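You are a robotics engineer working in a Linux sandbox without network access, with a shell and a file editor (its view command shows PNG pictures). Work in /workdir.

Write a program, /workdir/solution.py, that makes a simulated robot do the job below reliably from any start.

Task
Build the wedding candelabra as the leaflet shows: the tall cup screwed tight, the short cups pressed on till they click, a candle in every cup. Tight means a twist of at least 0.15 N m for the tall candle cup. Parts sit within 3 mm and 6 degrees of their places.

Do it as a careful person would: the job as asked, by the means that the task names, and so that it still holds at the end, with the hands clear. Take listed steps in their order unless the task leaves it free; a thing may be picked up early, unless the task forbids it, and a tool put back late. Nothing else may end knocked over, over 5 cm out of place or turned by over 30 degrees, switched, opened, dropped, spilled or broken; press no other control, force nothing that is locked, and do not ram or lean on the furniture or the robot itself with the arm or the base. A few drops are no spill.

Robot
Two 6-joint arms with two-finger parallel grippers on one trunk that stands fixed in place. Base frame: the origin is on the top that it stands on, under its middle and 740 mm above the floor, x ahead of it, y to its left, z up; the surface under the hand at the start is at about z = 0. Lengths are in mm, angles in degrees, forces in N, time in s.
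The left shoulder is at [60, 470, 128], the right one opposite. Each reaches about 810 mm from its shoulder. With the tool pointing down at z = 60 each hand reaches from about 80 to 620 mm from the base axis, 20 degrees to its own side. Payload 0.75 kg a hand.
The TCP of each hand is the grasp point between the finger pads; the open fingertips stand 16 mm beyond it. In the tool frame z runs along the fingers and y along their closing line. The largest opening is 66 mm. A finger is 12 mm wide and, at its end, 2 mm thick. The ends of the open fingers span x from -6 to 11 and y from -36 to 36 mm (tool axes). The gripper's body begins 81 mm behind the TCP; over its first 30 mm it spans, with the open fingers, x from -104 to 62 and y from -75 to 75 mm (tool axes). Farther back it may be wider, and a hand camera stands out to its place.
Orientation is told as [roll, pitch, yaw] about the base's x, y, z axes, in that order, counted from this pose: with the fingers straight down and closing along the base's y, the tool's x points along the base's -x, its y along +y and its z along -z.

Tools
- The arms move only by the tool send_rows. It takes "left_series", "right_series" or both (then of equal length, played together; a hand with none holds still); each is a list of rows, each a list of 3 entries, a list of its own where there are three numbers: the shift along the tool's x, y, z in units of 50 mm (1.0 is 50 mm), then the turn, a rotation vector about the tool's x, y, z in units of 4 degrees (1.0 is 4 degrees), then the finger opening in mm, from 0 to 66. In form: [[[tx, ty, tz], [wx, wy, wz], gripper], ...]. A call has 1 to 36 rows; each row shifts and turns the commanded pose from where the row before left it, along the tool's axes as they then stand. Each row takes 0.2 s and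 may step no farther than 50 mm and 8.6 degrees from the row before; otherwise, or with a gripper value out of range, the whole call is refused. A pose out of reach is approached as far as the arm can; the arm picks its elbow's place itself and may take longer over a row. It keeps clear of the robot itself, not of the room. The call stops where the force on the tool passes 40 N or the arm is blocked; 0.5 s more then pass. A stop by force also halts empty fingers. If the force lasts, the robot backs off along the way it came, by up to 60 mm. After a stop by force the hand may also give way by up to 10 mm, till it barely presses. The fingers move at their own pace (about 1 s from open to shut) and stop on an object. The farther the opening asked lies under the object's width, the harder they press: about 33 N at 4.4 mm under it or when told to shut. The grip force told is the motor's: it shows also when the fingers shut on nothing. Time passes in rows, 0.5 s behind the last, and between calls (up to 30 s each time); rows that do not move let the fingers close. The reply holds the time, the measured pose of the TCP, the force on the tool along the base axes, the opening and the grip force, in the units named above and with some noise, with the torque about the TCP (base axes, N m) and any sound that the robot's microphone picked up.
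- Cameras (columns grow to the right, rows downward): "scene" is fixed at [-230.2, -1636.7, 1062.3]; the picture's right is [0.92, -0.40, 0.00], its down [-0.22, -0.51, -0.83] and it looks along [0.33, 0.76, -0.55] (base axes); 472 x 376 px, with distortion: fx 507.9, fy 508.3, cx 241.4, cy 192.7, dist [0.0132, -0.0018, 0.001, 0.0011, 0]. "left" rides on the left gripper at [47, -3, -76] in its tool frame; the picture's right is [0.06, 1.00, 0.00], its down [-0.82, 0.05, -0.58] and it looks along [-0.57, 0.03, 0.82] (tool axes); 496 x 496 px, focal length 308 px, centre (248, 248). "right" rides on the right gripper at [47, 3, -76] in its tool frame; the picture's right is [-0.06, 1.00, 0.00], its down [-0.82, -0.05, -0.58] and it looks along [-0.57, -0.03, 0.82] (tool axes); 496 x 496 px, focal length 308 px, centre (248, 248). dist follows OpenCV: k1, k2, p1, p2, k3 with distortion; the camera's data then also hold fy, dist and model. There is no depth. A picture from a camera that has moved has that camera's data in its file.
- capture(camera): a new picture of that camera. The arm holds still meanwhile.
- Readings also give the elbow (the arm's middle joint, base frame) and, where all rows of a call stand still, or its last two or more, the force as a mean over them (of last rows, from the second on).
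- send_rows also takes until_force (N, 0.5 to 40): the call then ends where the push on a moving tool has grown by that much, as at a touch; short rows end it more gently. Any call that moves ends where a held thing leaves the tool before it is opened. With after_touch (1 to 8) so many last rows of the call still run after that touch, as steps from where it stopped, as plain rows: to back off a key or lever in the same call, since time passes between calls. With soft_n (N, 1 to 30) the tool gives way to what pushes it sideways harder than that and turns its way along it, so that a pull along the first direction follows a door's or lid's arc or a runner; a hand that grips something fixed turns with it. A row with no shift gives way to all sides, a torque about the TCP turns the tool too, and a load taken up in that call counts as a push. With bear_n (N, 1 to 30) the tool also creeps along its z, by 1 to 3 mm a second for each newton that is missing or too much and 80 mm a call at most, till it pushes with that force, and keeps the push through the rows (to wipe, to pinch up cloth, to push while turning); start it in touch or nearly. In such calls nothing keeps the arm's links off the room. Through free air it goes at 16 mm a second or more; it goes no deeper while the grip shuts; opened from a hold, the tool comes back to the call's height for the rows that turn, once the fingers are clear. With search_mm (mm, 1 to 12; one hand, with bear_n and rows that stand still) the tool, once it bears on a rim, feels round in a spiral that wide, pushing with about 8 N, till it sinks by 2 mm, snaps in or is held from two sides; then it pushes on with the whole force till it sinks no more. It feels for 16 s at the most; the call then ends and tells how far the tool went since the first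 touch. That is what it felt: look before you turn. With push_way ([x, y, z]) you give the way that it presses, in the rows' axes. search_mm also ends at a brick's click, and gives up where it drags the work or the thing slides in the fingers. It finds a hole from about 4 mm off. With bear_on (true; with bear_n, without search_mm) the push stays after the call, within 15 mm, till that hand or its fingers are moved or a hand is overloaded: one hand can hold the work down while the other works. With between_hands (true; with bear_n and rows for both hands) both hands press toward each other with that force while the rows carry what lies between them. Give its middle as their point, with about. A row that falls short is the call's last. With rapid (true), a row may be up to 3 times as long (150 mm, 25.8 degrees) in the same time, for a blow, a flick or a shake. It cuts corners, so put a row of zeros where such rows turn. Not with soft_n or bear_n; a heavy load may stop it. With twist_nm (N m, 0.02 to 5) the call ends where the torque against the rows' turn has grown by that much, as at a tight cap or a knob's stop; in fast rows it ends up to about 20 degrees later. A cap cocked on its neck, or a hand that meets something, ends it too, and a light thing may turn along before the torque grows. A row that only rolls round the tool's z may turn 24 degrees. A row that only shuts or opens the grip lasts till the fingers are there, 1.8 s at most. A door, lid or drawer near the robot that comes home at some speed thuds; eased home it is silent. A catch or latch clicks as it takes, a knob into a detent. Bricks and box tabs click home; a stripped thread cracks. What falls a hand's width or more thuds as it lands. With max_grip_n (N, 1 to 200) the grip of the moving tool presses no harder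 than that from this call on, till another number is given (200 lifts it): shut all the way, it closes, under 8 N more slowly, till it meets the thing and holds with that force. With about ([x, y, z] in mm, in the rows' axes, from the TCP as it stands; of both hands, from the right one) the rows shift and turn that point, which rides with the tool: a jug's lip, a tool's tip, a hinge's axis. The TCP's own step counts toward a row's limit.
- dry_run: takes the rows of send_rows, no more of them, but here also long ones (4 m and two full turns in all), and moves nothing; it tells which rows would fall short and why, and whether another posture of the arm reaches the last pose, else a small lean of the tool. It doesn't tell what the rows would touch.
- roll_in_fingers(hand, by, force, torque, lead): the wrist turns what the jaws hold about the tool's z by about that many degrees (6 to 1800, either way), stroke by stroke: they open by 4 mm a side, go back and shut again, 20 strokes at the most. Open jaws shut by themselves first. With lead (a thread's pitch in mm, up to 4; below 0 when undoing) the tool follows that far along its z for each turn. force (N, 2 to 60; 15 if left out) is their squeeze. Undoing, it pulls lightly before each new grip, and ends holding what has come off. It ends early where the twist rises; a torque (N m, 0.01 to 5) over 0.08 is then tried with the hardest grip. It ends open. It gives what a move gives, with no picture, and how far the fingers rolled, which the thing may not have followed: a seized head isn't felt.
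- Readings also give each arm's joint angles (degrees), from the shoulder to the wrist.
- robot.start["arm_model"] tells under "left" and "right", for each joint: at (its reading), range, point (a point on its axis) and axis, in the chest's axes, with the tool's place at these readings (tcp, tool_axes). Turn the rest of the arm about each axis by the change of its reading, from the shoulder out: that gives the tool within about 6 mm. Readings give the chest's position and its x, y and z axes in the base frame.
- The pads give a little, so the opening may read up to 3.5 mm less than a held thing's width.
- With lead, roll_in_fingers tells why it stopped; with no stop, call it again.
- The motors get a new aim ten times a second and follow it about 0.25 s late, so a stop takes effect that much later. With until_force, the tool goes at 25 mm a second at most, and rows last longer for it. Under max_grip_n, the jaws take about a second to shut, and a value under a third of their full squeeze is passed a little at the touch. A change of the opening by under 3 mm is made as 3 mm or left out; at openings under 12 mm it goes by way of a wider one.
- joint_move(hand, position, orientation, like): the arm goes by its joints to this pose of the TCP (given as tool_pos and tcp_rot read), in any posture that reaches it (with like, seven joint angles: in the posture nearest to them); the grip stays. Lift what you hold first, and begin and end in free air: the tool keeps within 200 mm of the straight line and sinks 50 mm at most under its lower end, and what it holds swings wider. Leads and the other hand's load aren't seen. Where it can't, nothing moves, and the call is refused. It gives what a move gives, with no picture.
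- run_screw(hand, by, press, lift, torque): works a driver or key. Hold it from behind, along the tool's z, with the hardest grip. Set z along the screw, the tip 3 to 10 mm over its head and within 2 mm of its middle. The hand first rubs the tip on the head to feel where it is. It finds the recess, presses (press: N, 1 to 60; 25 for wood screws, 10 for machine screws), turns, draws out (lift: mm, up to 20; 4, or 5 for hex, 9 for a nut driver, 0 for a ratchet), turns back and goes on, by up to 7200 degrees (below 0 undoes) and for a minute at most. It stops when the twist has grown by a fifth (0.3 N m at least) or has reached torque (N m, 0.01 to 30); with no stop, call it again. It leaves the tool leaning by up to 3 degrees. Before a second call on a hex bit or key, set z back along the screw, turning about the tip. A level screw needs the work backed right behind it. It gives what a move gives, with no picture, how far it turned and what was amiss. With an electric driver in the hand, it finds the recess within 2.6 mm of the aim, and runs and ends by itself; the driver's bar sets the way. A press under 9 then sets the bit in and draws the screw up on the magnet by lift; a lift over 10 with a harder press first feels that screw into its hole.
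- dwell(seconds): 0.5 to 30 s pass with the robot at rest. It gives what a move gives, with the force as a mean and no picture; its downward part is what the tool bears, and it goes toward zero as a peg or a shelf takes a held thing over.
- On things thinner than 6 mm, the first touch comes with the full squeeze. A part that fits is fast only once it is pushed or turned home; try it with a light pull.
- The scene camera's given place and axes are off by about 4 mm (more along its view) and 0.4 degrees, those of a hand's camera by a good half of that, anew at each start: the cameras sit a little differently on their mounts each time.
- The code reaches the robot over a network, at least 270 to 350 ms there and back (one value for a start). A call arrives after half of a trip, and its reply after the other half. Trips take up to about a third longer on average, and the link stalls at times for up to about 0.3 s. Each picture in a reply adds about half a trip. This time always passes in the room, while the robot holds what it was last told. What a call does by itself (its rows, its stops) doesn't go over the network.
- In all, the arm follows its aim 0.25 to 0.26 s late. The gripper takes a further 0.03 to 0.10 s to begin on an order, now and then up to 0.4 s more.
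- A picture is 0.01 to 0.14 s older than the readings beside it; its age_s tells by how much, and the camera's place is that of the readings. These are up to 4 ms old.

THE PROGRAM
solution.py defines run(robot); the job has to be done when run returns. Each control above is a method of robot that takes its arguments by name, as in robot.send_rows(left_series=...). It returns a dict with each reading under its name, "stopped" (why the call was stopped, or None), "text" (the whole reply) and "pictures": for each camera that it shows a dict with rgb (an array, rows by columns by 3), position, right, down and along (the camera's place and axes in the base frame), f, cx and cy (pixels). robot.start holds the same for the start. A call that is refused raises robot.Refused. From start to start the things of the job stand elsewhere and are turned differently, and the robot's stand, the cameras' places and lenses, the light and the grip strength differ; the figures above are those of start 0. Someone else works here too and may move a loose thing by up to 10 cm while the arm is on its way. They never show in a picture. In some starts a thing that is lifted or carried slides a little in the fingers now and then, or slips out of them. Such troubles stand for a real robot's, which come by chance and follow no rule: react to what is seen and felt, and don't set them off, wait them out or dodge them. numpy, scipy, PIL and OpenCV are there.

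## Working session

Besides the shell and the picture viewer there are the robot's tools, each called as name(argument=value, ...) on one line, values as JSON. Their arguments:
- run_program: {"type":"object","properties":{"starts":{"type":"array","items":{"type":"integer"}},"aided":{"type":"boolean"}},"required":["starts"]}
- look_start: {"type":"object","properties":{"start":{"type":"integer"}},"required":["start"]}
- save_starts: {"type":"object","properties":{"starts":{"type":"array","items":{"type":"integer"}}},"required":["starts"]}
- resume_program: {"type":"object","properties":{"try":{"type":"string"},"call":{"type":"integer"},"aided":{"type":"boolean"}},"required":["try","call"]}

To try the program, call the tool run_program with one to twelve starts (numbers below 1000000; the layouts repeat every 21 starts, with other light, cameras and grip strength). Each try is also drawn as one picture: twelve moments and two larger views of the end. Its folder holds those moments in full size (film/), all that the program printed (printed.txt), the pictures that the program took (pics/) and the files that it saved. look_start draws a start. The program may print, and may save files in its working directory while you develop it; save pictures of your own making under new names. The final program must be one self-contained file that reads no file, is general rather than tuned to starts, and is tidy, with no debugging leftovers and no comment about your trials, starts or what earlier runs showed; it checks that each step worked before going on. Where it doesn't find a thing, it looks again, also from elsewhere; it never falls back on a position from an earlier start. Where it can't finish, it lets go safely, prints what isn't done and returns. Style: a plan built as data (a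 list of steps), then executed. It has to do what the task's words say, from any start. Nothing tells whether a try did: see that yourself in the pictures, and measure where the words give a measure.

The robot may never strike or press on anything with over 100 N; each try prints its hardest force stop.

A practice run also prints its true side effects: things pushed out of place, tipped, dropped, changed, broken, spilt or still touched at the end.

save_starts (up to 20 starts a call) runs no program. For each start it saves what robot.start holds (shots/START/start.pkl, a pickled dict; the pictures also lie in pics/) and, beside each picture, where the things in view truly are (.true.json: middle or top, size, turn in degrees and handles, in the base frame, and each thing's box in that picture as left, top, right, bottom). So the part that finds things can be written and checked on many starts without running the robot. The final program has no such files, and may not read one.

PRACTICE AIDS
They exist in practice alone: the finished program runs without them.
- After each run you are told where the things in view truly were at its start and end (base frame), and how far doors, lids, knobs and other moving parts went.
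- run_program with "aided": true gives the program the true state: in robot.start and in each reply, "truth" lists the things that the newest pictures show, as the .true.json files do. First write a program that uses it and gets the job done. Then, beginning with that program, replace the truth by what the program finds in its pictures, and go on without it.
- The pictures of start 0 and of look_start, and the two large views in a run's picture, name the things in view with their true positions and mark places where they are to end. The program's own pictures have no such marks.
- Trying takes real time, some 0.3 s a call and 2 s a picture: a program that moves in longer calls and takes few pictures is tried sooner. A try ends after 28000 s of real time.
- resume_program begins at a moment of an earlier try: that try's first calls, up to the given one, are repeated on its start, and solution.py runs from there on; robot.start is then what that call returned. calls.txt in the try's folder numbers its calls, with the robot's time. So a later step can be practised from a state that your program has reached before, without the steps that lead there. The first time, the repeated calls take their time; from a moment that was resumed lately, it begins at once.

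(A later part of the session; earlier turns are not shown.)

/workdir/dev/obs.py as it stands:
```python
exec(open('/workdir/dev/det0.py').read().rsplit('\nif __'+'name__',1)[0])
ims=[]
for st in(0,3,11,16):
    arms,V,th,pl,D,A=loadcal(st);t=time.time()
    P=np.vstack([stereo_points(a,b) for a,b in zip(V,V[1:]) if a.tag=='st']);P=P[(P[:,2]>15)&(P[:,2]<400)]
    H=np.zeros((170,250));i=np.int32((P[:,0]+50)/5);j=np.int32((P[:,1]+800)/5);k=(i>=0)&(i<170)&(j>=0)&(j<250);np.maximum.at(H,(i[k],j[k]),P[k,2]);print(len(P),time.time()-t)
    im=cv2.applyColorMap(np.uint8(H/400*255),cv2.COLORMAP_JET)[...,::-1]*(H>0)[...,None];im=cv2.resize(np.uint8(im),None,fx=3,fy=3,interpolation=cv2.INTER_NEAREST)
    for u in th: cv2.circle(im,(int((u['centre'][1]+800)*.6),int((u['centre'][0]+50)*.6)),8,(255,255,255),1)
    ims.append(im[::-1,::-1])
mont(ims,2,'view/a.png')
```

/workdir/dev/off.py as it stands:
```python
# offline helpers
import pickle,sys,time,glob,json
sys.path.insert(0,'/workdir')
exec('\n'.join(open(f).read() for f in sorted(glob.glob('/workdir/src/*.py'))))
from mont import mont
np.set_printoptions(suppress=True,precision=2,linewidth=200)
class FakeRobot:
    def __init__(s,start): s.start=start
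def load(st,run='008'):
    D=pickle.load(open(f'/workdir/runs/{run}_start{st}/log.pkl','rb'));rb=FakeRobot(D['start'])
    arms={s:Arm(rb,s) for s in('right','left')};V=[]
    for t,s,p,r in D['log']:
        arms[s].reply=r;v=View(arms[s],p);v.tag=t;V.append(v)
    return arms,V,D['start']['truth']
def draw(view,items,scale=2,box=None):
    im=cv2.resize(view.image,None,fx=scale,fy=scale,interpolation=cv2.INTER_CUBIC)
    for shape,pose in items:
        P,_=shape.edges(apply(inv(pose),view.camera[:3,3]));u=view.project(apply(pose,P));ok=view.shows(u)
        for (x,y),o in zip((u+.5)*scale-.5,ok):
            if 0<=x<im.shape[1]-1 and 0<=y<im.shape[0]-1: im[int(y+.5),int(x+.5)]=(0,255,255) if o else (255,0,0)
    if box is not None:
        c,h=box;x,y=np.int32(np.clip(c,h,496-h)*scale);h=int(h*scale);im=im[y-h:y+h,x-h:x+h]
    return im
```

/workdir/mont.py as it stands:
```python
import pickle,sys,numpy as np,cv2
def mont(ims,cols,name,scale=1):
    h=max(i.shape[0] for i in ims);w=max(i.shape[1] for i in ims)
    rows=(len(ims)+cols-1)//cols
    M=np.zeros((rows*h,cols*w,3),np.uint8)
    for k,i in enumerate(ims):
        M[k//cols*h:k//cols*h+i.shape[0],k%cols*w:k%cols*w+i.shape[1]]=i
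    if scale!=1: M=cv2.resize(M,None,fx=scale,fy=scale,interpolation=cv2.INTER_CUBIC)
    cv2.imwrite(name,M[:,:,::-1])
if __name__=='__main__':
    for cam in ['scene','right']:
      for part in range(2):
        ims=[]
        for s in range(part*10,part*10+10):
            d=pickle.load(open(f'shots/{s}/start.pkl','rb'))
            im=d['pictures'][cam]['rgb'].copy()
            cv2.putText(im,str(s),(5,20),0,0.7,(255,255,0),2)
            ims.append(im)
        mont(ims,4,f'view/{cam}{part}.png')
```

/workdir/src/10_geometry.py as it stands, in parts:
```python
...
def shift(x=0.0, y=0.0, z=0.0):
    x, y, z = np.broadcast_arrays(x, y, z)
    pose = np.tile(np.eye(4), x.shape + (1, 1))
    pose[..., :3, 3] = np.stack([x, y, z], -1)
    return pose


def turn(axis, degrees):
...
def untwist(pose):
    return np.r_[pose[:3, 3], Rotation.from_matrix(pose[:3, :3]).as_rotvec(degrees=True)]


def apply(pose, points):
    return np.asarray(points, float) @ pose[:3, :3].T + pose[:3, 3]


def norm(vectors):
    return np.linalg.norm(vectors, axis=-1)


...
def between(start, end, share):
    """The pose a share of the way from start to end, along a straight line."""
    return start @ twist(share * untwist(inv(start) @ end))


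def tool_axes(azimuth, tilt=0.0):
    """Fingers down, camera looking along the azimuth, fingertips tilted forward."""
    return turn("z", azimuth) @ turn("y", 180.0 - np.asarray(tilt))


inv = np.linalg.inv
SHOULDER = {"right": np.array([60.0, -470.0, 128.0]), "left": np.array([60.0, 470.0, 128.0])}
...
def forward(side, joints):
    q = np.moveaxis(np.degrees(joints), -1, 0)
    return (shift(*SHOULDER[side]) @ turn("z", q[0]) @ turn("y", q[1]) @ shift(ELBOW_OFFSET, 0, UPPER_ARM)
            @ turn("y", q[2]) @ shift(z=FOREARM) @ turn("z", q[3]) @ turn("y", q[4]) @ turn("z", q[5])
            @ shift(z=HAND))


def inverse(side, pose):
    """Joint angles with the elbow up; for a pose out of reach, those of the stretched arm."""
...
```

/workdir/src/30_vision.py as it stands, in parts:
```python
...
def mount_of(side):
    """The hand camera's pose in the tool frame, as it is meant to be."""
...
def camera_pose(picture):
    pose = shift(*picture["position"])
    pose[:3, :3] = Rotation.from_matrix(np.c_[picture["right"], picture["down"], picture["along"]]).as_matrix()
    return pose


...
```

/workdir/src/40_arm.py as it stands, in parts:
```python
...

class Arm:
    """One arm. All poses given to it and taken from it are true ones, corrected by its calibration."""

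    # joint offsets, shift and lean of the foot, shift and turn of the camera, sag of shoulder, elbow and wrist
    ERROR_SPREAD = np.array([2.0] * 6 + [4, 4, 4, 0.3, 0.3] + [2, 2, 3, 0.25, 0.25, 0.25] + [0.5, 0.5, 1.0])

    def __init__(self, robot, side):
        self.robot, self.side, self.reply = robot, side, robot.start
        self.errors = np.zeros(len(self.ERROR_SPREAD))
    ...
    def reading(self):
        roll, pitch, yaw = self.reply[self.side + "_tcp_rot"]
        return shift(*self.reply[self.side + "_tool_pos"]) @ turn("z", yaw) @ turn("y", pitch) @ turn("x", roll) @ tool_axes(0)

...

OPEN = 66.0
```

View /workdir/view/a.png

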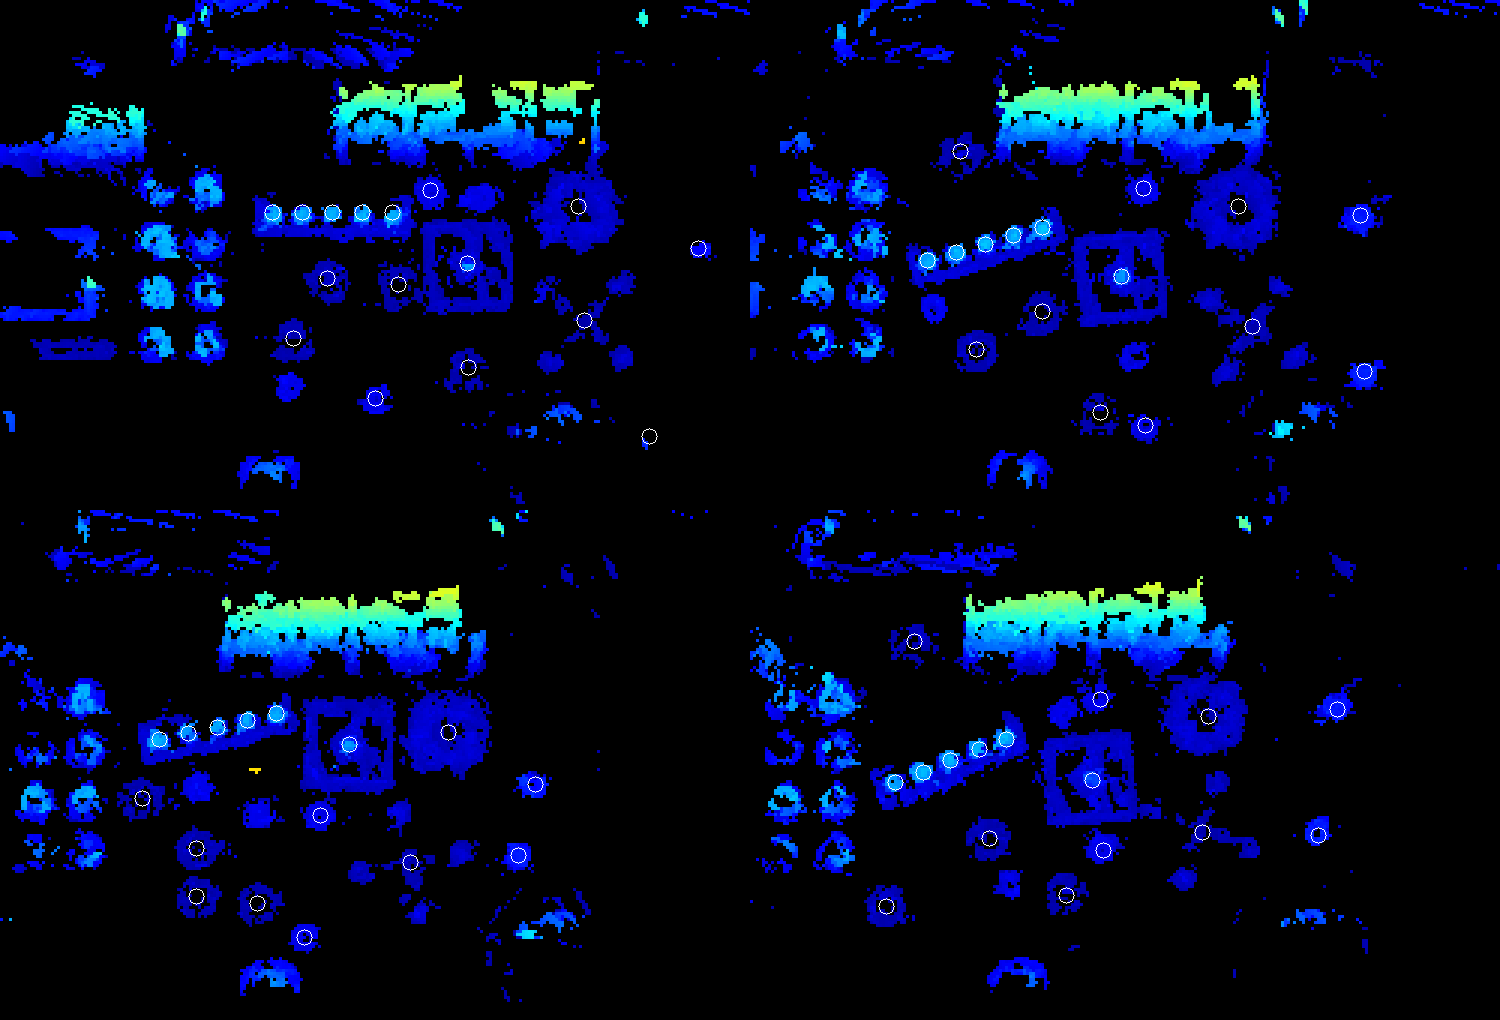

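```bash
cd /workdir; cat > dev/lag2.py <<'E'
exec(open('/workdir/dev/off.py').read())
for st in(2,4,17):
  L=[l for l in pickle.load(open(f'runs/007_start{st}/log.pkl','rb')) if l[1]=='right' and l[0]=='cal']
  Q=[];C=[]
  for l in L:
    Q.append(inverse('right',camera_pose(l[2]['pictures']['right'])@inv(mount_of('right'))));T=shift(*l[4]);T[:3,:3]=l[5];C.append(inverse('right',T))
  Q=np.degrees(Q);C=np.degrees(C);lag=(C-Q)[1:];d=np.diff(C,axis=0);q=np.radians(Q[1:])
  hand=.09*np.sin(q[:,1]+q[:,2]+q[:,4]);fo=.42*np.sin(q[:,1]+q[:,2])+hand;up=.13*np.cos(q[:,1])+.66*np.sin(q[:,1])+fo;lev=[0*up,up,fo,0*up,hand,0*up]
  out=[]
  for j in range(6):
    k=abs(d[:,j])>3;A=np.c_[np.ones(k.sum()),np.sign(d[k,j]),lev[j][k]];x=np.linalg.lstsq(A,lag[k,j],rcond=None)[0];r=lag[k,j]-A@x
    out.append('q%d c%.2f d%.2f g%.2f sd%.2f'%(j,*x,1.48*np.median(abs(r))))
  print(st,' | '.join(out))
for st in (1,16):
  D=pickle.load(open(f'runs/008_start{st}/log.pkl','rb'));print(st)
  for t,c,m,g,clk,F in D['servo'][:24:1]:
    if st==1 or t!='down': print(t[:2],*['%5.2f'%x for x in np.degrees(inverse('right',m)-inverse('right',g))],'|',*['%5.2f'%x for x in np.degrees(inverse('right',c)-inverse('right',g))])
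E
python3 dev/lag2.py
```

```text
2 q0 c-0.16 d0.07 g0.00 sd0.23 | q1 c1.64 d0.68 g-3.14 sd0.58 | q2 c5.80 d0.17 g-12.62 sd0.44 | q3 c0.19 d0.10 g0.00 sd0.48 | q4 c-0.36 d0.11 g4.21 sd0.31 | q5 c-0.38 d0.11 g0.00 sd0.29
4 q0 c0.02 d0.02 g0.00 sd0.34 | q1 c1.09 d0.67 g-1.58 sd0.45 | q2 c1.02 d0.29 g-2.45 sd0.29 | q3 c0.16 d0.05 g0.00 sd0.44 | q4 c-0.39 d0.17 g1.21 sd0.31 | q5 c-0.11 d0.15 g0.00 sd0.35
17 q0 c-0.09 d0.05 g0.00 sd0.25 | q1 c1.91 d0.82 g-3.33 sd0.53 | q2 c7.56 d0.12 g-16.69 sd0.44 | q3 c0.02 d0.11 g0.00 sd0.41 | q4 c-0.47 d0.08 g-1.34 sd0.27 | q5 c0.12 d0.10 g0.00 sd0.29
1
ar -0.41  1.45 -0.10  0.50  0.25 -0.15 |  0.00  0.00  0.00  0.00  0.00  0.00
se -0.04  0.03  0.50  0.20 -0.32 -0.22 |  0.44 -1.46  0.12 -0.52 -0.26  0.16
se  0.05 -0.39  0.73  0.00 -0.54 -0.15 |  0.48 -1.49 -0.38 -0.72  0.07  0.38
se  0.06 -0.32 -0.03  0.00 -0.15 -0.14 |  0.43 -1.08 -1.12 -0.72  0.61  0.52
se  0.04 -0.43 -0.33 -0.00  0.36  0.24 |  0.36 -0.77 -1.08 -0.71  0.76  0.66
se  0.03 -0.40 -0.43 -0.00  0.44  0.23 |  0.31 -0.34 -0.75 -0.70  0.39  0.42
se  0.04 -0.43 -0.29 -0.10 -0.08  0.03 |  0.27  0.06 -0.32 -0.70 -0.04  0.19
se  0.01 -0.31 -0.24 -0.10  0.05 -0.01 |  0.23  0.49 -0.03 -0.60  0.04  0.16
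se  0.01 -0.25  0.74 -0.10 -0.39  0.00 |  0.22  0.80  0.21 -0.49 -0.01  0.17
se  0.01  0.23  0.17 -0.10 -0.00 -0.01 |  0.20  1.05 -0.54 -0.39  0.38  0.17
se  0.02  0.31 -0.47  0.00  0.26  0.02 |  0.20  0.83 -0.71 -0.29  0.38  0.17
dw  0.01  0.37 -0.60  0.00  0.33  0.01 |  0.20  0.83 -0.71 -0.29  0.38  0.17
dw  0.01  0.39 -0.65  0.00  0.36  0.01 |  0.20  0.83 -0.71 -0.29  0.38  0.17
dw  0.01  0.44 -0.73  0.00  0.39  0.01 |  0.20  0.83 -0.71 -0.29  0.38  0.17
do  0.00  0.48 -0.73  0.00  0.45  0.00 |  0.19  0.38  0.02 -0.29 -0.00  0.17
do  0.02  0.52  0.16  0.10  0.12  0.03 |  0.19 -0.09  0.73 -0.29 -0.44  0.17
do  0.01  0.58  0.24  0.10 -0.42  0.02 |  0.17 -0.60  0.57 -0.40 -0.56  0.15
do  0.01  0.67 -0.38  0.10  0.21  0.02 |  0.16 -1.18  0.32 -0.50 -0.14  0.13
do  0.00 -0.12  0.39 -0.00 -0.27  0.00 |  0.16 -1.85  0.69 -0.60 -0.34  0.12
do -0.01 -0.20 -0.07  0.00  0.17 -0.01 |  0.15 -1.73  0.31 -0.60 -0.07  0.11
do -0.00 -0.17 -0.06  0.00 -0.08 -0.00 |  0.16 -1.53  0.37 -0.60 -0.24  0.13
do -0.02 -0.25  0.22  0.00 -0.17 -0.02 |  0.15 -1.36  0.42 -0.60 -0.16  0.13
do -0.02 -0.17  0.13  0.00 -0.05 -0.02 |  0.17 -1.12  0.20 -0.60  0.01  0.16
do -0.05 -0.20  0.22  0.00 -0.12 -0.05 |  0.19 -0.94  0.08 -0.60  0.06  0.18
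16
ar -0.49  0.97 -0.71  0.30  0.35 -0.25 |  0.00  0.00  0.00  0.00  0.00  0.00
se  0.13  0.63  0.31 -0.00 -0.25 -0.17 |  0.50 -0.96  0.70 -0.31 -0.34  0.26
se  0.16  0.18  0.42 -0.10 -0.20 -0.25 |  0.38 -1.59  0.39 -0.31 -0.09  0.43
se  0.18 -0.28  0.51 -0.10 -0.04  0.17 |  0.21 -1.78 -0.03 -0.21  0.10  0.68
se  0.12 -0.15 -0.25 -0.10  0.40  0.20 |  0.03 -1.50 -0.54 -0.10  0.14  0.51
se  0.06 -0.30 -0.08 -0.10 -0.02  0.15 | -0.09 -1.35 -0.29  0.00 -0.26  0.30
se -0.21 -0.38  0.04  0.30 -0.26  0.02 | -0.15 -1.04 -0.22  0.11 -0.24  0.15
se -0.22 -0.41  0.06  0.20 -0.25 -0.10 |  0.06 -0.66 -0.27 -0.20  0.02  0.13
se -0.15 -0.31 -0.17  0.00  0.08 -0.15 |  0.28 -0.25 -0.32 -0.40  0.27  0.22
se  0.26 -0.45  0.06 -0.30 -0.01  0.13 |  0.42  0.06 -0.15 -0.40  0.19  0.37
se  0.21 -0.23 -0.13  0.10  0.16  0.12 |  0.16  0.50 -0.20 -0.09  0.20  0.25
dw  0.16 -0.21 -0.14  0.20  0.15  0.08 |  0.16  0.50 -0.20 -0.09  0.20  0.25
dw  0.13 -0.19 -0.16  0.20  0.15  0.16 |  0.16  0.50 -0.20 -0.09  0.20  0.25
dw  0.13 -0.17 -0.17  0.20  0.14  0.15 |  0.16  0.50 -0.20 -0.09  0.20  0.25
```

```bash
cd /workdir
python3 - <<'E'
s=open('src/40_arm.py').read()
s=s.replace('''

OPEN = 66.0
''','''
    def send(self, commands, opening=None, **options):
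        """Plays commanded poses, one a row; returns why the call was cut short, if it was."""
        self.opening = self.opening if opening is None else float(np.clip(opening, 0, OPEN))
        for first in range(0, len(commands), 36):
            rows = []
            for command in commands[first:first + 36]:
                step = untwist(inv(self.command) @ command)
                rows.append([(step[:3] / 50).tolist(), (step[3:] / 4).tolist(), self.opening])
                self.command = command
            self.call("send_rows", **{self.side + "_series": rows}, **options)
            short = self.reply["stopped"] or ("out of reach" if "out of reach" in self.reply["text"] else None)
            if short:
                self.command = self.reading
                return short
        return None

    def call(self, control, **arguments):
        self.reply = getattr(self.robot, control)(**arguments)
        return self.reply["text"]
''').replace("class Arm:","OPEN = 66.0\n\n\nclass Arm:")
open('src/40_arm.py','w').write(s)
E
cat > dev/tail_servo.py <<'E'
import pickle
np.set_printoptions(suppress=True,precision=1,linewidth=200,floatmode='fixed')
def station(side,az,r,tilt,z=265): return shift(*SHOULDER[side][:2])@turn('z',az)@shift(r,0,z)@tool_axes(0,tilt)
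def run(robot):
    a=Arm(robot,'right');f=open('out.txt','w');side='right'
    def line(T,step=30):
        d=untwist(inv(a.command)@T);n=int(np.ceil(max(norm(d[:3])/step,norm(d[3:])/7,1e-6)));return [between(a.command,T,(i+1)/n) for i in range(n)]
    def err(G):
        tip=shift(z=40);d=(a.reading@tip)[:3,3]-(G@tip)[:3,3];az=inverse(side,G)[0];return apply(turn('z',-np.degrees(az)),d)
    J=lambda T:inverse(side,T);F=lambda q:forward(side,q)
    for az,r,tilt in[(5,480,15),(-10,350,15)]:
        G=station(side,az,r,tilt,190);qG=J(G);a.send(line(shift(z=30)@G))
        print('pose',az,r,file=f)
        # A: repeated approach from above with a sideways component in all joints
        for name,back,n in(('up20 fast',0,2),('up20 slow',0,8),('up20+j fast',1,2),('up20+j slow',1,8)):
            lag=np.zeros(6);E=[]
            for i in range(5):
                q0=J(shift(z=20)@G)+lag+back*np.radians([1,0,0,1.5,0,1.5]);q1=qG+lag
                a.send([F(q0)]*3+[F(q0+(q1-q0)*(k+1)/n) for k in range(n)]);E.append(err(G));lag+=qG-J(a.reading)
            print(name,*E,file=f)
        # C: decaying dither
        for amp,per in((1.2,2),(1.2,4),(2.,2)):
            lag=np.zeros(6);E=[]
            for i in range(5):
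                N=16;a.send([F(qG+lag+np.radians(amp)*np.array([.6,1,-1,1,1,1])*(1-(k+1)/N)*(1 if k%per<per/2 else -1)) for k in range(N)]);E.append(err(G));lag+=qG-J(a.reading)
            print('dither',amp,per,*E,file=f)
        # descents in steps after a dithered start
        for name,step,gain,amp in(('step3 g0',3,0,0),('step3 g.5',3,.5,0),('step3 dith',3,.7,1.),('step6 g.7',6,.7,0)):
            H=shift(z=24)@G;lg=lag.copy();E=[]
            for i in range(3):
                N=16;a.send([F(J(H)+lg+np.radians(1.5)*np.array([.6,1,-1,1,1,1])*(1-(k+1)/N)*(-1)**k) for k in range(N)]);e=J(H)-J(a.reading);lg+=e*(i<2)
            E.append(err(H))
            for i in range(24//step):
                H=shift(z=-step)@H;N=6 if amp else 1
                a.send([F(J(H)+lg+np.radians(amp)*np.array([0,1,-1,0,1,0])*(1-(k+1)/N)*(-1)**k) for k in range(N)]);E.append(err(H));lg+=gain*(J(H)-J(a.reading))*[0,1,1,0,1,0]
            print(name,*E,file=f)
    f.close()
E
python3 build.py tail_servo
```

```text
712 lines
```

run_program(starts=[1,16], aided=true)

```text
start 1: the program ran to its end; ended at 396 s after 152 calls; force stops 0; side effects: none; picture: runs/009_start1/film.png
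truly, at the start (base frame, mm): marble plinth middle [368.0, -121.0, 58.0], turned -86.0 degrees; rose ring middle [455.0, -315.0, 19.0], turned -90.0 degrees; candelabra column middle [280.0, -503.0, 28.0], turned 173.0 degrees; candelabra crosspiece middle [264.0, -326.0, 18.0], turned -52.0 degrees; drip dish middle [227.0, 62.0, 7.0], turned -94.0 degrees; drip dish middle [108.0, 58.0, 7.0], turned -57.0 degrees; drip dish middle [579.0, 132.0, 7.0], turned -54.0 degrees; drip dish middle [270.0, 145.0, 7.0], turned 107.0 degrees; dinner candle middle [408.0, 5.0, 63.0], turned -97.0 degrees; dinner candle middle [414.0, 55.0, 63.0], turned -97.0 degrees; dinner candle middle [420.0, 104.0, 63.0], turned -97.0 degrees; dinner candle middle [426.0, 154.0, 63.0], turned -97.0 degrees; dinner candle middle [432.0, 204.0, 63.0], turned -97.0 degrees; tall candle cup middle [488.0, -128.0, 30.0], turned 10.0 degrees; short candle cup middle [327.0, 0.0, 20.0], turned -76.0 degrees; short candle cup middle [260.0, -94.0, 20.0], turned 63.0 degrees
truly, at the end (base frame, mm): marble plinth middle [368.0, -121.0, 58.0], turned -86.0 degrees; rose ring middle [455.0, -315.0, 19.0], turned -90.0 degrees; candelabra column middle [280.0, -503.0, 28.0], turned 173.0 degrees; candelabra crosspiece middle [264.0, -326.0, 18.0], turned -52.0 degrees; drip dish middle [227.0, 62.0, 7.0], turned -94.0 degrees; drip dish middle [108.0, 58.0, 7.0], turned -57.0 degrees; drip dish middle [579.0, 132.0, 7.0], turned -54.0 degrees; drip dish middle [270.0, 145.0, 7.0], turned 107.0 degrees; dinner candle middle [408.0, 5.0, 63.0], turned -97.0 degrees; dinner candle middle [414.0, 55.0, 63.0], turned -97.0 degrees; dinner candle middle [420.0, 104.0, 63.0], turned -97.0 degrees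; dinner candle middle [426.0, 154.0, 63.0], turned -97.0 degrees; dinner candle middle [432.0, 204.0, 63.0], turned -97.0 degrees; tall candle cup middle [488.0, -128.0, 30.0], turned 10.0 degrees; short candle cup middle [327.0, 0.0, 20.0], turned -76.0 degrees; short candle cup middle [260.0, -94.0, 20.0], turned 63.0 degrees

start 16: the program ran to its end; ended at 403 s after 152 calls; force stops 0; side effects: none; picture: runs/009_start16/film.png
truly, at the start (base frame, mm): marble plinth middle [349.0, -121.0, 58.0], turned -86.0 degrees; rose ring middle [455.0, -315.0, 19.0], turned -90.0 degrees; candelabra column middle [467.0, -529.0, 28.0], turned 106.0 degrees; candelabra crosspiece middle [263.0, -304.0, 18.0], turned -20.0 degrees; drip dish middle [158.0, -77.0, 7.0], turned -119.0 degrees; drip dish middle [139.0, 222.0, 7.0], turned -110.0 degrees; drip dish middle [581.0, 176.0, 7.0], turned -66.0 degrees; drip dish middle [252.0, 50.0, 7.0], turned 118.0 degrees; dinner candle middle [418.0, 22.0, 63.0], turned -68.0 degrees; dinner candle middle [400.0, 68.0, 63.0], turned -68.0 degrees; dinner candle middle [382.0, 115.0, 63.0], turned -68.0 degrees; dinner candle middle [363.0, 161.0, 63.0], turned -68.0 degrees; dinner candle middle [345.0, 208.0, 63.0], turned -68.0 degrees; tall candle cup middle [258.0, -497.0, 30.0], turned 45.0 degrees; short candle cup middle [232.0, -139.0, 20.0], turned 40.0 degrees; short candle cup middle [484.0, -134.0, 20.0], turned -115.0 degrees
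truly, at the end (base frame, mm): marble plinth middle [349.0, -121.0, 58.0], turned -86.0 degrees; rose ring middle [455.0, -315.0, 19.0], turned -90.0 degrees; candelabra column middle [467.0, -529.0, 28.0], turned 106.0 degrees; candelabra crosspiece middle [263.0, -304.0, 18.0], turned -20.0 degrees; drip dish middle [158.0, -77.0, 7.0], turned -119.0 degrees; drip dish middle [139.0, 222.0, 7.0], turned -110.0 degrees; drip dish middle [581.0, 176.0, 7.0], turned -66.0 degrees; drip dish middle [252.0, 50.0, 7.0], turned 118.0 degrees; dinner candle middle [418.0, 22.0, 63.0], turned -68.0 degrees; dinner candle middle [400.0, 68.0, 63.0], turned -68.0 degrees; dinner candle middle [382.0, 115.0, 63.0], turned -68.0 degrees; dinner candle middle [363.0, 161.0, 63.0], turned -68.0 degrees; dinner candle middle [345.0, 208.0, 63.0], turned -68.0 degrees; tall candle cup middle [258.0, -497.0, 30.0], turned 45.0 degrees; short candle cup middle [232.0, -139.0, 20.0], turned 40.0 degrees; short candle cup middle [484.0, -134.0, 20.0], turned -115.0 degrees
```

```bash
cd /workdir; cat runs/009_start1/out.txt runs/009_start16/out.txt | sed 's/\[ */[/g; s/  */ /g'
```

```text
pose 5 480
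up20 fast [-0.1 1.7 6.4] [0.9 0.0 -1.0] [-0.1 -0.8 -1.1] [-1.7 0.4 -2.4] [2.1 -0.6 1.8]
up20 slow [0.4 -0.1 1.6] [0.7 0.7 -1.4] [-0.4 -0.1 -3.8] [-0.4 1.0 0.0] [-0.5 0.1 -2.0]
up20+j fast [0.6 4.3 0.1] [0.2 -1.7 -1.2] [0.4 -0.7 -1.0] [-0.1 1.9 -1.3] [0.2 -0.6 0.5]
up20+j slow [0.4 3.2 -0.6] [1.2 -0.0 0.9] [-1.8 -0.4 -1.9] [0.6 0.2 0.5] [-0.4 -0.3 -4.5]
dither 1.2 2 [0.5 1.8 -0.9] [-1.1 -0.5 -0.1] [0.5 -0.3 -2.3] [-0.8 0.7 -2.0] [0.2 -0.5 -1.2]
dither 1.2 4 [0.1 1.4 -2.8] [-0.7 -0.6 -2.7] [0.3 1.1 -1.5] [1.0 -0.5 -0.2] [-0.8 0.0 -1.3]
dither 2.0 2 [-1.0 2.0 -1.8] [0.0 0.0 -3.0] [1.6 -1.3 -0.4] [-1.5 0.4 -3.2] [0.5 0.6 0.1]
step3 g0 [0.1 0.1 -0.2] [-0.2 -0.1 2.1] [0.4 -0.9 3.8] [0.7 -1.0 4.9] [1.2 -0.9 6.1] [-0.1 -0.9 3.5] [0.3 -0.8 5.3] [0.9 -0.7 5.4] [-0.2 -0.2 4.3]
step3 g.5 [1.7 0.4 3.8] [0.8 0.7 3.3] [1.0 0.5 2.3] [0.1 0.6 3.9] [-0.5 0.5 1.6] [-0.4 0.5 3.8] [0.0 0.4 3.3] [-0.1 0.5 1.1] [-0.1 -0.3 1.1]
step3 dith [-1.2 0.6 -0.5] [-0.9 0.3 0.7] [-0.2 0.0 3.5] [0.7 0.2 3.2] [-0.9 0.2 1.8] [0.4 0.1 2.0] [0.8 0.3 -0.6] [-0.0 0.8 -2.9] [-1.3 0.8 -2.4]
step6 g.7 [0.0 0.1 -0.2] [0.5 0.3 4.9] [0.3 0.0 2.8] [-0.2 0.4 0.7] [-0.6 0.5 4.8]
pose -10 350
up20 fast [0.1 0.5 -0.8] [-0.3 -1.0 0.3] [1.4 -1.3 1.2] [0.2 1.7 0.1] [-1.0 -0.8 -0.0]
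up20 slow [0.1 -0.3 -0.1] [0.5 0.7 0.6] [-0.7 -0.0 -1.1] [0.6 0.1 3.4] [-1.1 0.7 -1.2]
up20+j fast [-1.2 3.0 -0.7] [0.8 -0.8 0.8] [-0.5 0.7 -0.5] [-1.1 -0.2 -0.7] [1.4 -0.8 4.0]
up20+j slow [-0.5 2.4 1.1] [-0.6 0.0 0.2] [0.9 0.5 2.0] [0.4 -1.4 1.1] [-0.1 0.3 -0.3]
dither 1.2 2 [-0.9 1.5 -2.0] [1.0 0.1 0.5] [-1.1 -0.2 -0.7] [0.5 -0.4 0.3] [-0.2 0.1 0.1]
dither 1.2 4 [-1.0 0.3 -2.8] [1.0 0.3 1.4] [-0.4 1.1 -1.8] [-0.3 -1.5 -0.6] [-0.4 0.8 -0.4]
dither 2.0 2 [-0.5 1.5 -1.6] [-0.3 -0.1 -3.7] [0.8 -0.0 1.3] [-0.2 -1.2 1.2] [0.5 0.4 1.1]
step3 g0 [-0.2 -2.0 2.8] [0.3 -1.9 5.1] [0.1 -1.3 5.1] [0.7 -1.1 6.6] [1.1 -1.2 7.0] [0.6 -0.9 6.1] [1.1 -1.1 7.8] [1.7 -0.7 8.2] [1.3 -0.8 8.7]
step3 g.5 [1.2 -0.8 1.4] [1.5 -0.7 4.6] [1.6 -0.5 3.4] [0.6 -0.7 2.1] [-0.4 -0.2 1.4] [-0.3 -0.2 1.3] [0.2 -0.0 1.8] [-0.5 0.2 2.0] [1.0 0.2 0.5]
step3 dith [-2.1 0.8 -1.3] [-0.4 0.7 1.3] [-0.5 -0.0 1.0] [-0.2 0.6 2.5] [0.1 1.1 2.1] [0.6 0.9 -0.8] [0.1 0.4 0.0] [-0.6 0.5 -1.4] [0.3 0.7 1.5]
step6 g.7 [0.3 1.4 2.9] [1.3 1.6 5.4] [-0.7 1.7 4.3] [-0.2 1.5 3.8] [0.7 2.1 1.1]
pose 5 480
up20 fast [0.1 1.7 4.5] [0.0 -1.4 1.6] [-0.4 -0.4 -1.3] [0.5 -0.4 1.7] [-0.7 0.0 -4.0]
up20 slow [0.5 1.2 1.3] [0.2 -1.6 -1.4] [-0.6 -0.8 -1.2] [-0.2 -0.6 -3.8] [0.6 -0.3 2.0]
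up20+j fast [-0.0 0.8 1.3] [0.3 -0.2 0.2] [-0.3 0.8 -1.5] [-0.1 0.9 -0.6] [-0.4 -0.4 0.1]
up20+j slow [0.3 0.9 0.6] [0.1 0.0 0.5] [-0.7 0.5 -2.5] [0.3 -0.1 1.5] [0.9 0.8 -0.4]
dither 1.2 2 [-1.5 -0.6 -2.1] [0.2 0.0 -3.6] [0.0 0.6 -0.8] [-0.9 0.0 -1.3] [1.2 -0.2 0.5]
dither 1.2 4 [-0.9 0.2 -4.2] [-0.0 -0.9 -3.2] [0.6 -0.6 -0.9] [0.9 1.5 -0.2] [0.9 -0.3 1.5]
dither 2.0 2 [2.2 1.2 -2.5] [-1.9 -0.5 -5.1] [0.5 -0.4 -0.5] [-0.9 -0.8 -0.5] [1.0 -0.0 2.0]
step3 g0 [-1.1 -0.6 -0.4] [0.0 -0.7 1.2] [0.2 -0.5 1.6] [0.1 -0.6 1.5] [0.1 -0.5 1.7] [-0.1 -0.6 1.9] [0.2 -0.5 2.8] [-0.1 -0.4 2.3] [0.0 -0.4 2.8]
step3 g.5 [-0.3 0.2 2.9] [1.2 0.2 5.6] [0.8 0.3 2.3] [0.4 0.3 3.8] [-0.2 0.4 1.9] [-0.7 0.4 -0.3] [0.0 0.5 1.6] [-0.1 0.7 1.4] [0.0 1.3 3.8]
step3 dith [-0.1 -0.3 -1.2] [0.2 -0.6 1.0] [0.4 -0.9 2.2] [0.1 -0.7 1.5] [0.7 -0.5 2.6] [-0.0 -0.2 0.6] [-0.9 -0.5 -0.3] [0.3 -0.1 0.7] [0.8 -0.1 2.1]
step6 g.7 [0.1 0.3 2.7] [0.6 0.2 4.7] [-0.0 0.2 0.2] [0.2 0.2 1.1] [0.1 0.4 6.2]
pose -10 350
up20 fast [1.0 -0.1 -0.6] [-0.8 -0.5 -1.8] [-0.1 -0.2 1.8] [0.1 0.4 0.3] [0.1 -0.1 4.9]
up20 slow [-0.2 -0.1 3.2] [0.4 -0.3 2.1] [-0.1 0.1 0.4] [-1.2 0.4 -1.9] [0.3 0.7 1.9]
up20+j fast [-0.9 2.4 0.1] [0.9 0.5 0.8] [-0.3 -0.1 0.9] [-0.1 -0.4 -0.1] [0.3 0.3 1.3]
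up20+j slow [-0.2 1.8 2.3] [1.0 0.4 0.4] [-0.6 0.3 0.3] [-0.1 0.6 0.1] [-0.2 -0.5 -0.2]
dither 1.2 2 [-1.0 1.1 -2.2] [0.2 0.3 0.4] [0.2 -0.9 -1.3] [0.2 0.5 -0.6] [0.8 -0.1 0.8]
dither 1.2 4 [-1.3 0.9 -2.5] [1.4 -0.5 -0.0] [-0.6 0.4 0.1] [-0.1 -0.2 -1.4] [-0.4 -0.1 0.3]
dither 2.0 2 [0.8 1.1 -2.0] [-1.9 -0.3 -1.5] [1.7 0.2 0.2] [-1.0 -0.1 -0.4] [0.4 0.3 0.8]
step3 g0 [0.5 1.4 0.9] [1.0 1.5 3.6] [1.1 1.3 4.1] [1.4 1.3 4.8] [0.9 1.3 4.6] [0.6 1.4 5.4] [1.2 1.4 6.2] [0.9 1.3 6.3] [-0.0 1.4 5.5]
step3 g.5 [-0.7 -0.4 0.2] [0.1 -0.3 3.2] [0.6 -0.1 3.4] [0.1 0.3 1.8] [-0.1 1.4 2.7] [0.1 1.5 2.9] [-0.0 1.4 1.3] [-0.1 -0.2 0.7] [-0.4 -0.2 -0.0]
step3 dith [0.6 1.3 2.8] [1.5 0.7 3.9] [0.6 1.2 3.8] [-0.8 1.2 1.9] [0.3 1.2 -0.5] [-0.0 0.9 0.1] [0.2 1.5 0.8] [0.2 1.3 -0.3] [0.2 1.6 0.1]
step6 g.7 [1.9 0.4 2.2] [1.5 0.4 5.1] [-0.1 0.4 3.2] [0.8 0.2 3.4] [-0.7 1.2 2.9]
```

```bash
cd /workdir && ls && wc -l src/* dev/*.py && cat src/10_geometry.py
```

```text
build.py
dev
mont.py
pics
runs
shots
solution.py
src
start0
view
  117 src/10_geometry.py
  163 src/20_shapes.py
  233 src/30_vision.py
   75 src/40_arm.py
   77 src/50_calibration.py
   10 dev/ana.py
   41 dev/base0.py
   42 dev/cal.py
   35 dev/det0.py
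   64 dev/exp1.py
   34 dev/exp2.py
   43 dev/fing.py
   46 dev/fitk.py
   92 dev/gfit.py
   21 dev/kin0.py
    7 dev/lag.py
   17 dev/lag2.py
    9 dev/lay.py
    7 dev/m1.py
   10 dev/obs.py
   23 dev/off.py
   33 dev/prof.py
   26 dev/rect.py
   10 dev/show.py
   37 dev/tail_servo.py
   50 dev/tail_survey.py
   71 dev/truepose.py
 1393 total
"""Builds the wedding candelabra as its leaflet shows.

Each arm first calibrates itself against the plinth and the drip dishes. The parts are then found in the hand
cameras' pictures and measured by fitting their known shapes to the edges seen: on the table, in the fingers,
and in their places. Lengths are in mm, angles in degrees (joint angles in radians), poses are 4x4 matrices.
"""
from dataclasses import dataclass, field
from itertools import combinations, product

import cv2
import numpy as np
from scipy import ndimage
from scipy.spatial.transform import Rotation


class Trouble(Exception):
    """A step did not work; the message says what was seen or felt."""


# ---------------------------------------------------------------- poses and kinematics

def shift(x=0.0, y=0.0, z=0.0):
    x, y, z = np.broadcast_arrays(x, y, z)
    pose = np.tile(np.eye(4), x.shape + (1, 1))
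    pose[..., :3, 3] = np.stack([x, y, z], -1)
    return pose


def turn(axis, degrees):
    angle = np.radians(degrees)
    i, j = {"x": (1, 2), "y": (2, 0), "z": (0, 1)}[axis]
    pose = np.tile(np.eye(4), np.shape(angle) + (1, 1))
    pose[..., i, i] = pose[..., j, j] = np.cos(angle)
    pose[..., j, i] = np.sin(angle)
    pose[..., i, j] = -np.sin(angle)
    return pose


def twist(values):
    """The pose given by a shift (three numbers) and a rotation vector (three more)."""
    pose = shift(*values[:3])
    pose[:3, :3] = Rotation.from_rotvec(values[3:], degrees=True).as_matrix()
    return pose


def untwist(pose):
    return np.r_[pose[:3, 3], Rotation.from_matrix(pose[:3, :3]).as_rotvec(degrees=True)]


def apply(pose, points):
    return np.asarray(points, float) @ pose[:3, :3].T + pose[:3, 3]


def norm(vectors):
    return np.linalg.norm(vectors, axis=-1)


def wrap(degrees, period=360.0):
    return (degrees + period / 2) % period - period / 2


def yaw_of(pose):
    return np.degrees(np.arctan2(pose[1, 0], pose[0, 0]))


def lean_of(pose):
    return np.degrees(np.arccos(np.clip(pose[2, 2], -1, 1)))


def between(start, end, share):
    """The pose a share of the way from start to end, along a straight line."""
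    return start @ twist(share * untwist(inv(start) @ end))


def tool_axes(azimuth, tilt=0.0):
    """Fingers down, camera looking along the azimuth, fingertips tilted forward."""
    return turn("z", azimuth) @ turn("y", 180.0 - np.asarray(tilt))


inv = np.linalg.inv
SHOULDER = {"right": np.array([60.0, -470.0, 128.0]), "left": np.array([60.0, 470.0, 128.0])}
UPPER_ARM, ELBOW_OFFSET, FOREARM, HAND = 300.0, 60.0, 300.0, 199.7
JOINT_MIN = np.radians([-170, -95, 28, -120, 14, -165])
JOINT_MAX = np.radians([170, 66, 170, 120, 122, 165])


def forward(side, joints):
    q = np.moveaxis(np.degrees(joints), -1, 0)
    return (shift(*SHOULDER[side]) @ turn("z", q[0]) @ turn("y", q[1]) @ shift(ELBOW_OFFSET, 0, UPPER_ARM)
            @ turn("y", q[2]) @ shift(z=FOREARM) @ turn("z", q[3]) @ turn("y", q[4]) @ turn("z", q[5])
            @ shift(z=HAND))


def inverse(side, pose):
    """Joint angles with the elbow up; for a pose out of reach, those of the stretched arm."""
    wrist = pose[..., :3, 3] - HAND * pose[..., :3, 2] - SHOULDER[side]
    upper, skew = np.hypot(UPPER_ARM, ELBOW_OFFSET), np.arctan2(ELBOW_OFFSET, UPPER_ARM)
    bend = np.arccos(np.clip((norm(wrist) ** 2 - upper ** 2 - FOREARM ** 2) / (2 * upper * FOREARM), -1, 1))
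    waist = np.arctan2(wrist[..., 1], wrist[..., 0])
    shoulder = (np.arctan2(norm(wrist[..., :2]), wrist[..., 2]) - skew
                - np.arctan2(FOREARM * np.sin(bend), upper + FOREARM * np.cos(bend)))
    m = turn("y", -np.degrees(shoulder + bend + skew)) @ turn("z", -np.degrees(waist)) @ pose
    return np.stack([waist, shoulder, bend + skew, np.arctan2(m[..., 1, 2], m[..., 0, 2]),
                     np.arccos(np.clip(m[..., 2, 2], -1, 1)), np.arctan2(m[..., 2, 1], -m[..., 2, 0])], -1)


def least_squares(residuals, start, spread, noise, rounds=4, expected=None):
    """Robust Gauss-Newton; each unknown is held to its expected value by its spread."""
    x = np.array(start, float)
    expected = np.zeros(len(x)) if expected is None else expected
    for _ in range(rounds):
        r = residuals(x)
        jacobian = np.array([residuals(x + step) - r for step in 1e-3 * np.eye(len(x))]).T / 1e-3
        weight = 0.1 / (noise ** 2 + r ** 2)
        normal = jacobian.T @ (jacobian * weight[:, None]) + np.diag(spread ** -2.0)
        x -= np.linalg.solve(normal, jacobian.T @ (weight * r) + (x - expected) / spread ** 2)
    return x
```

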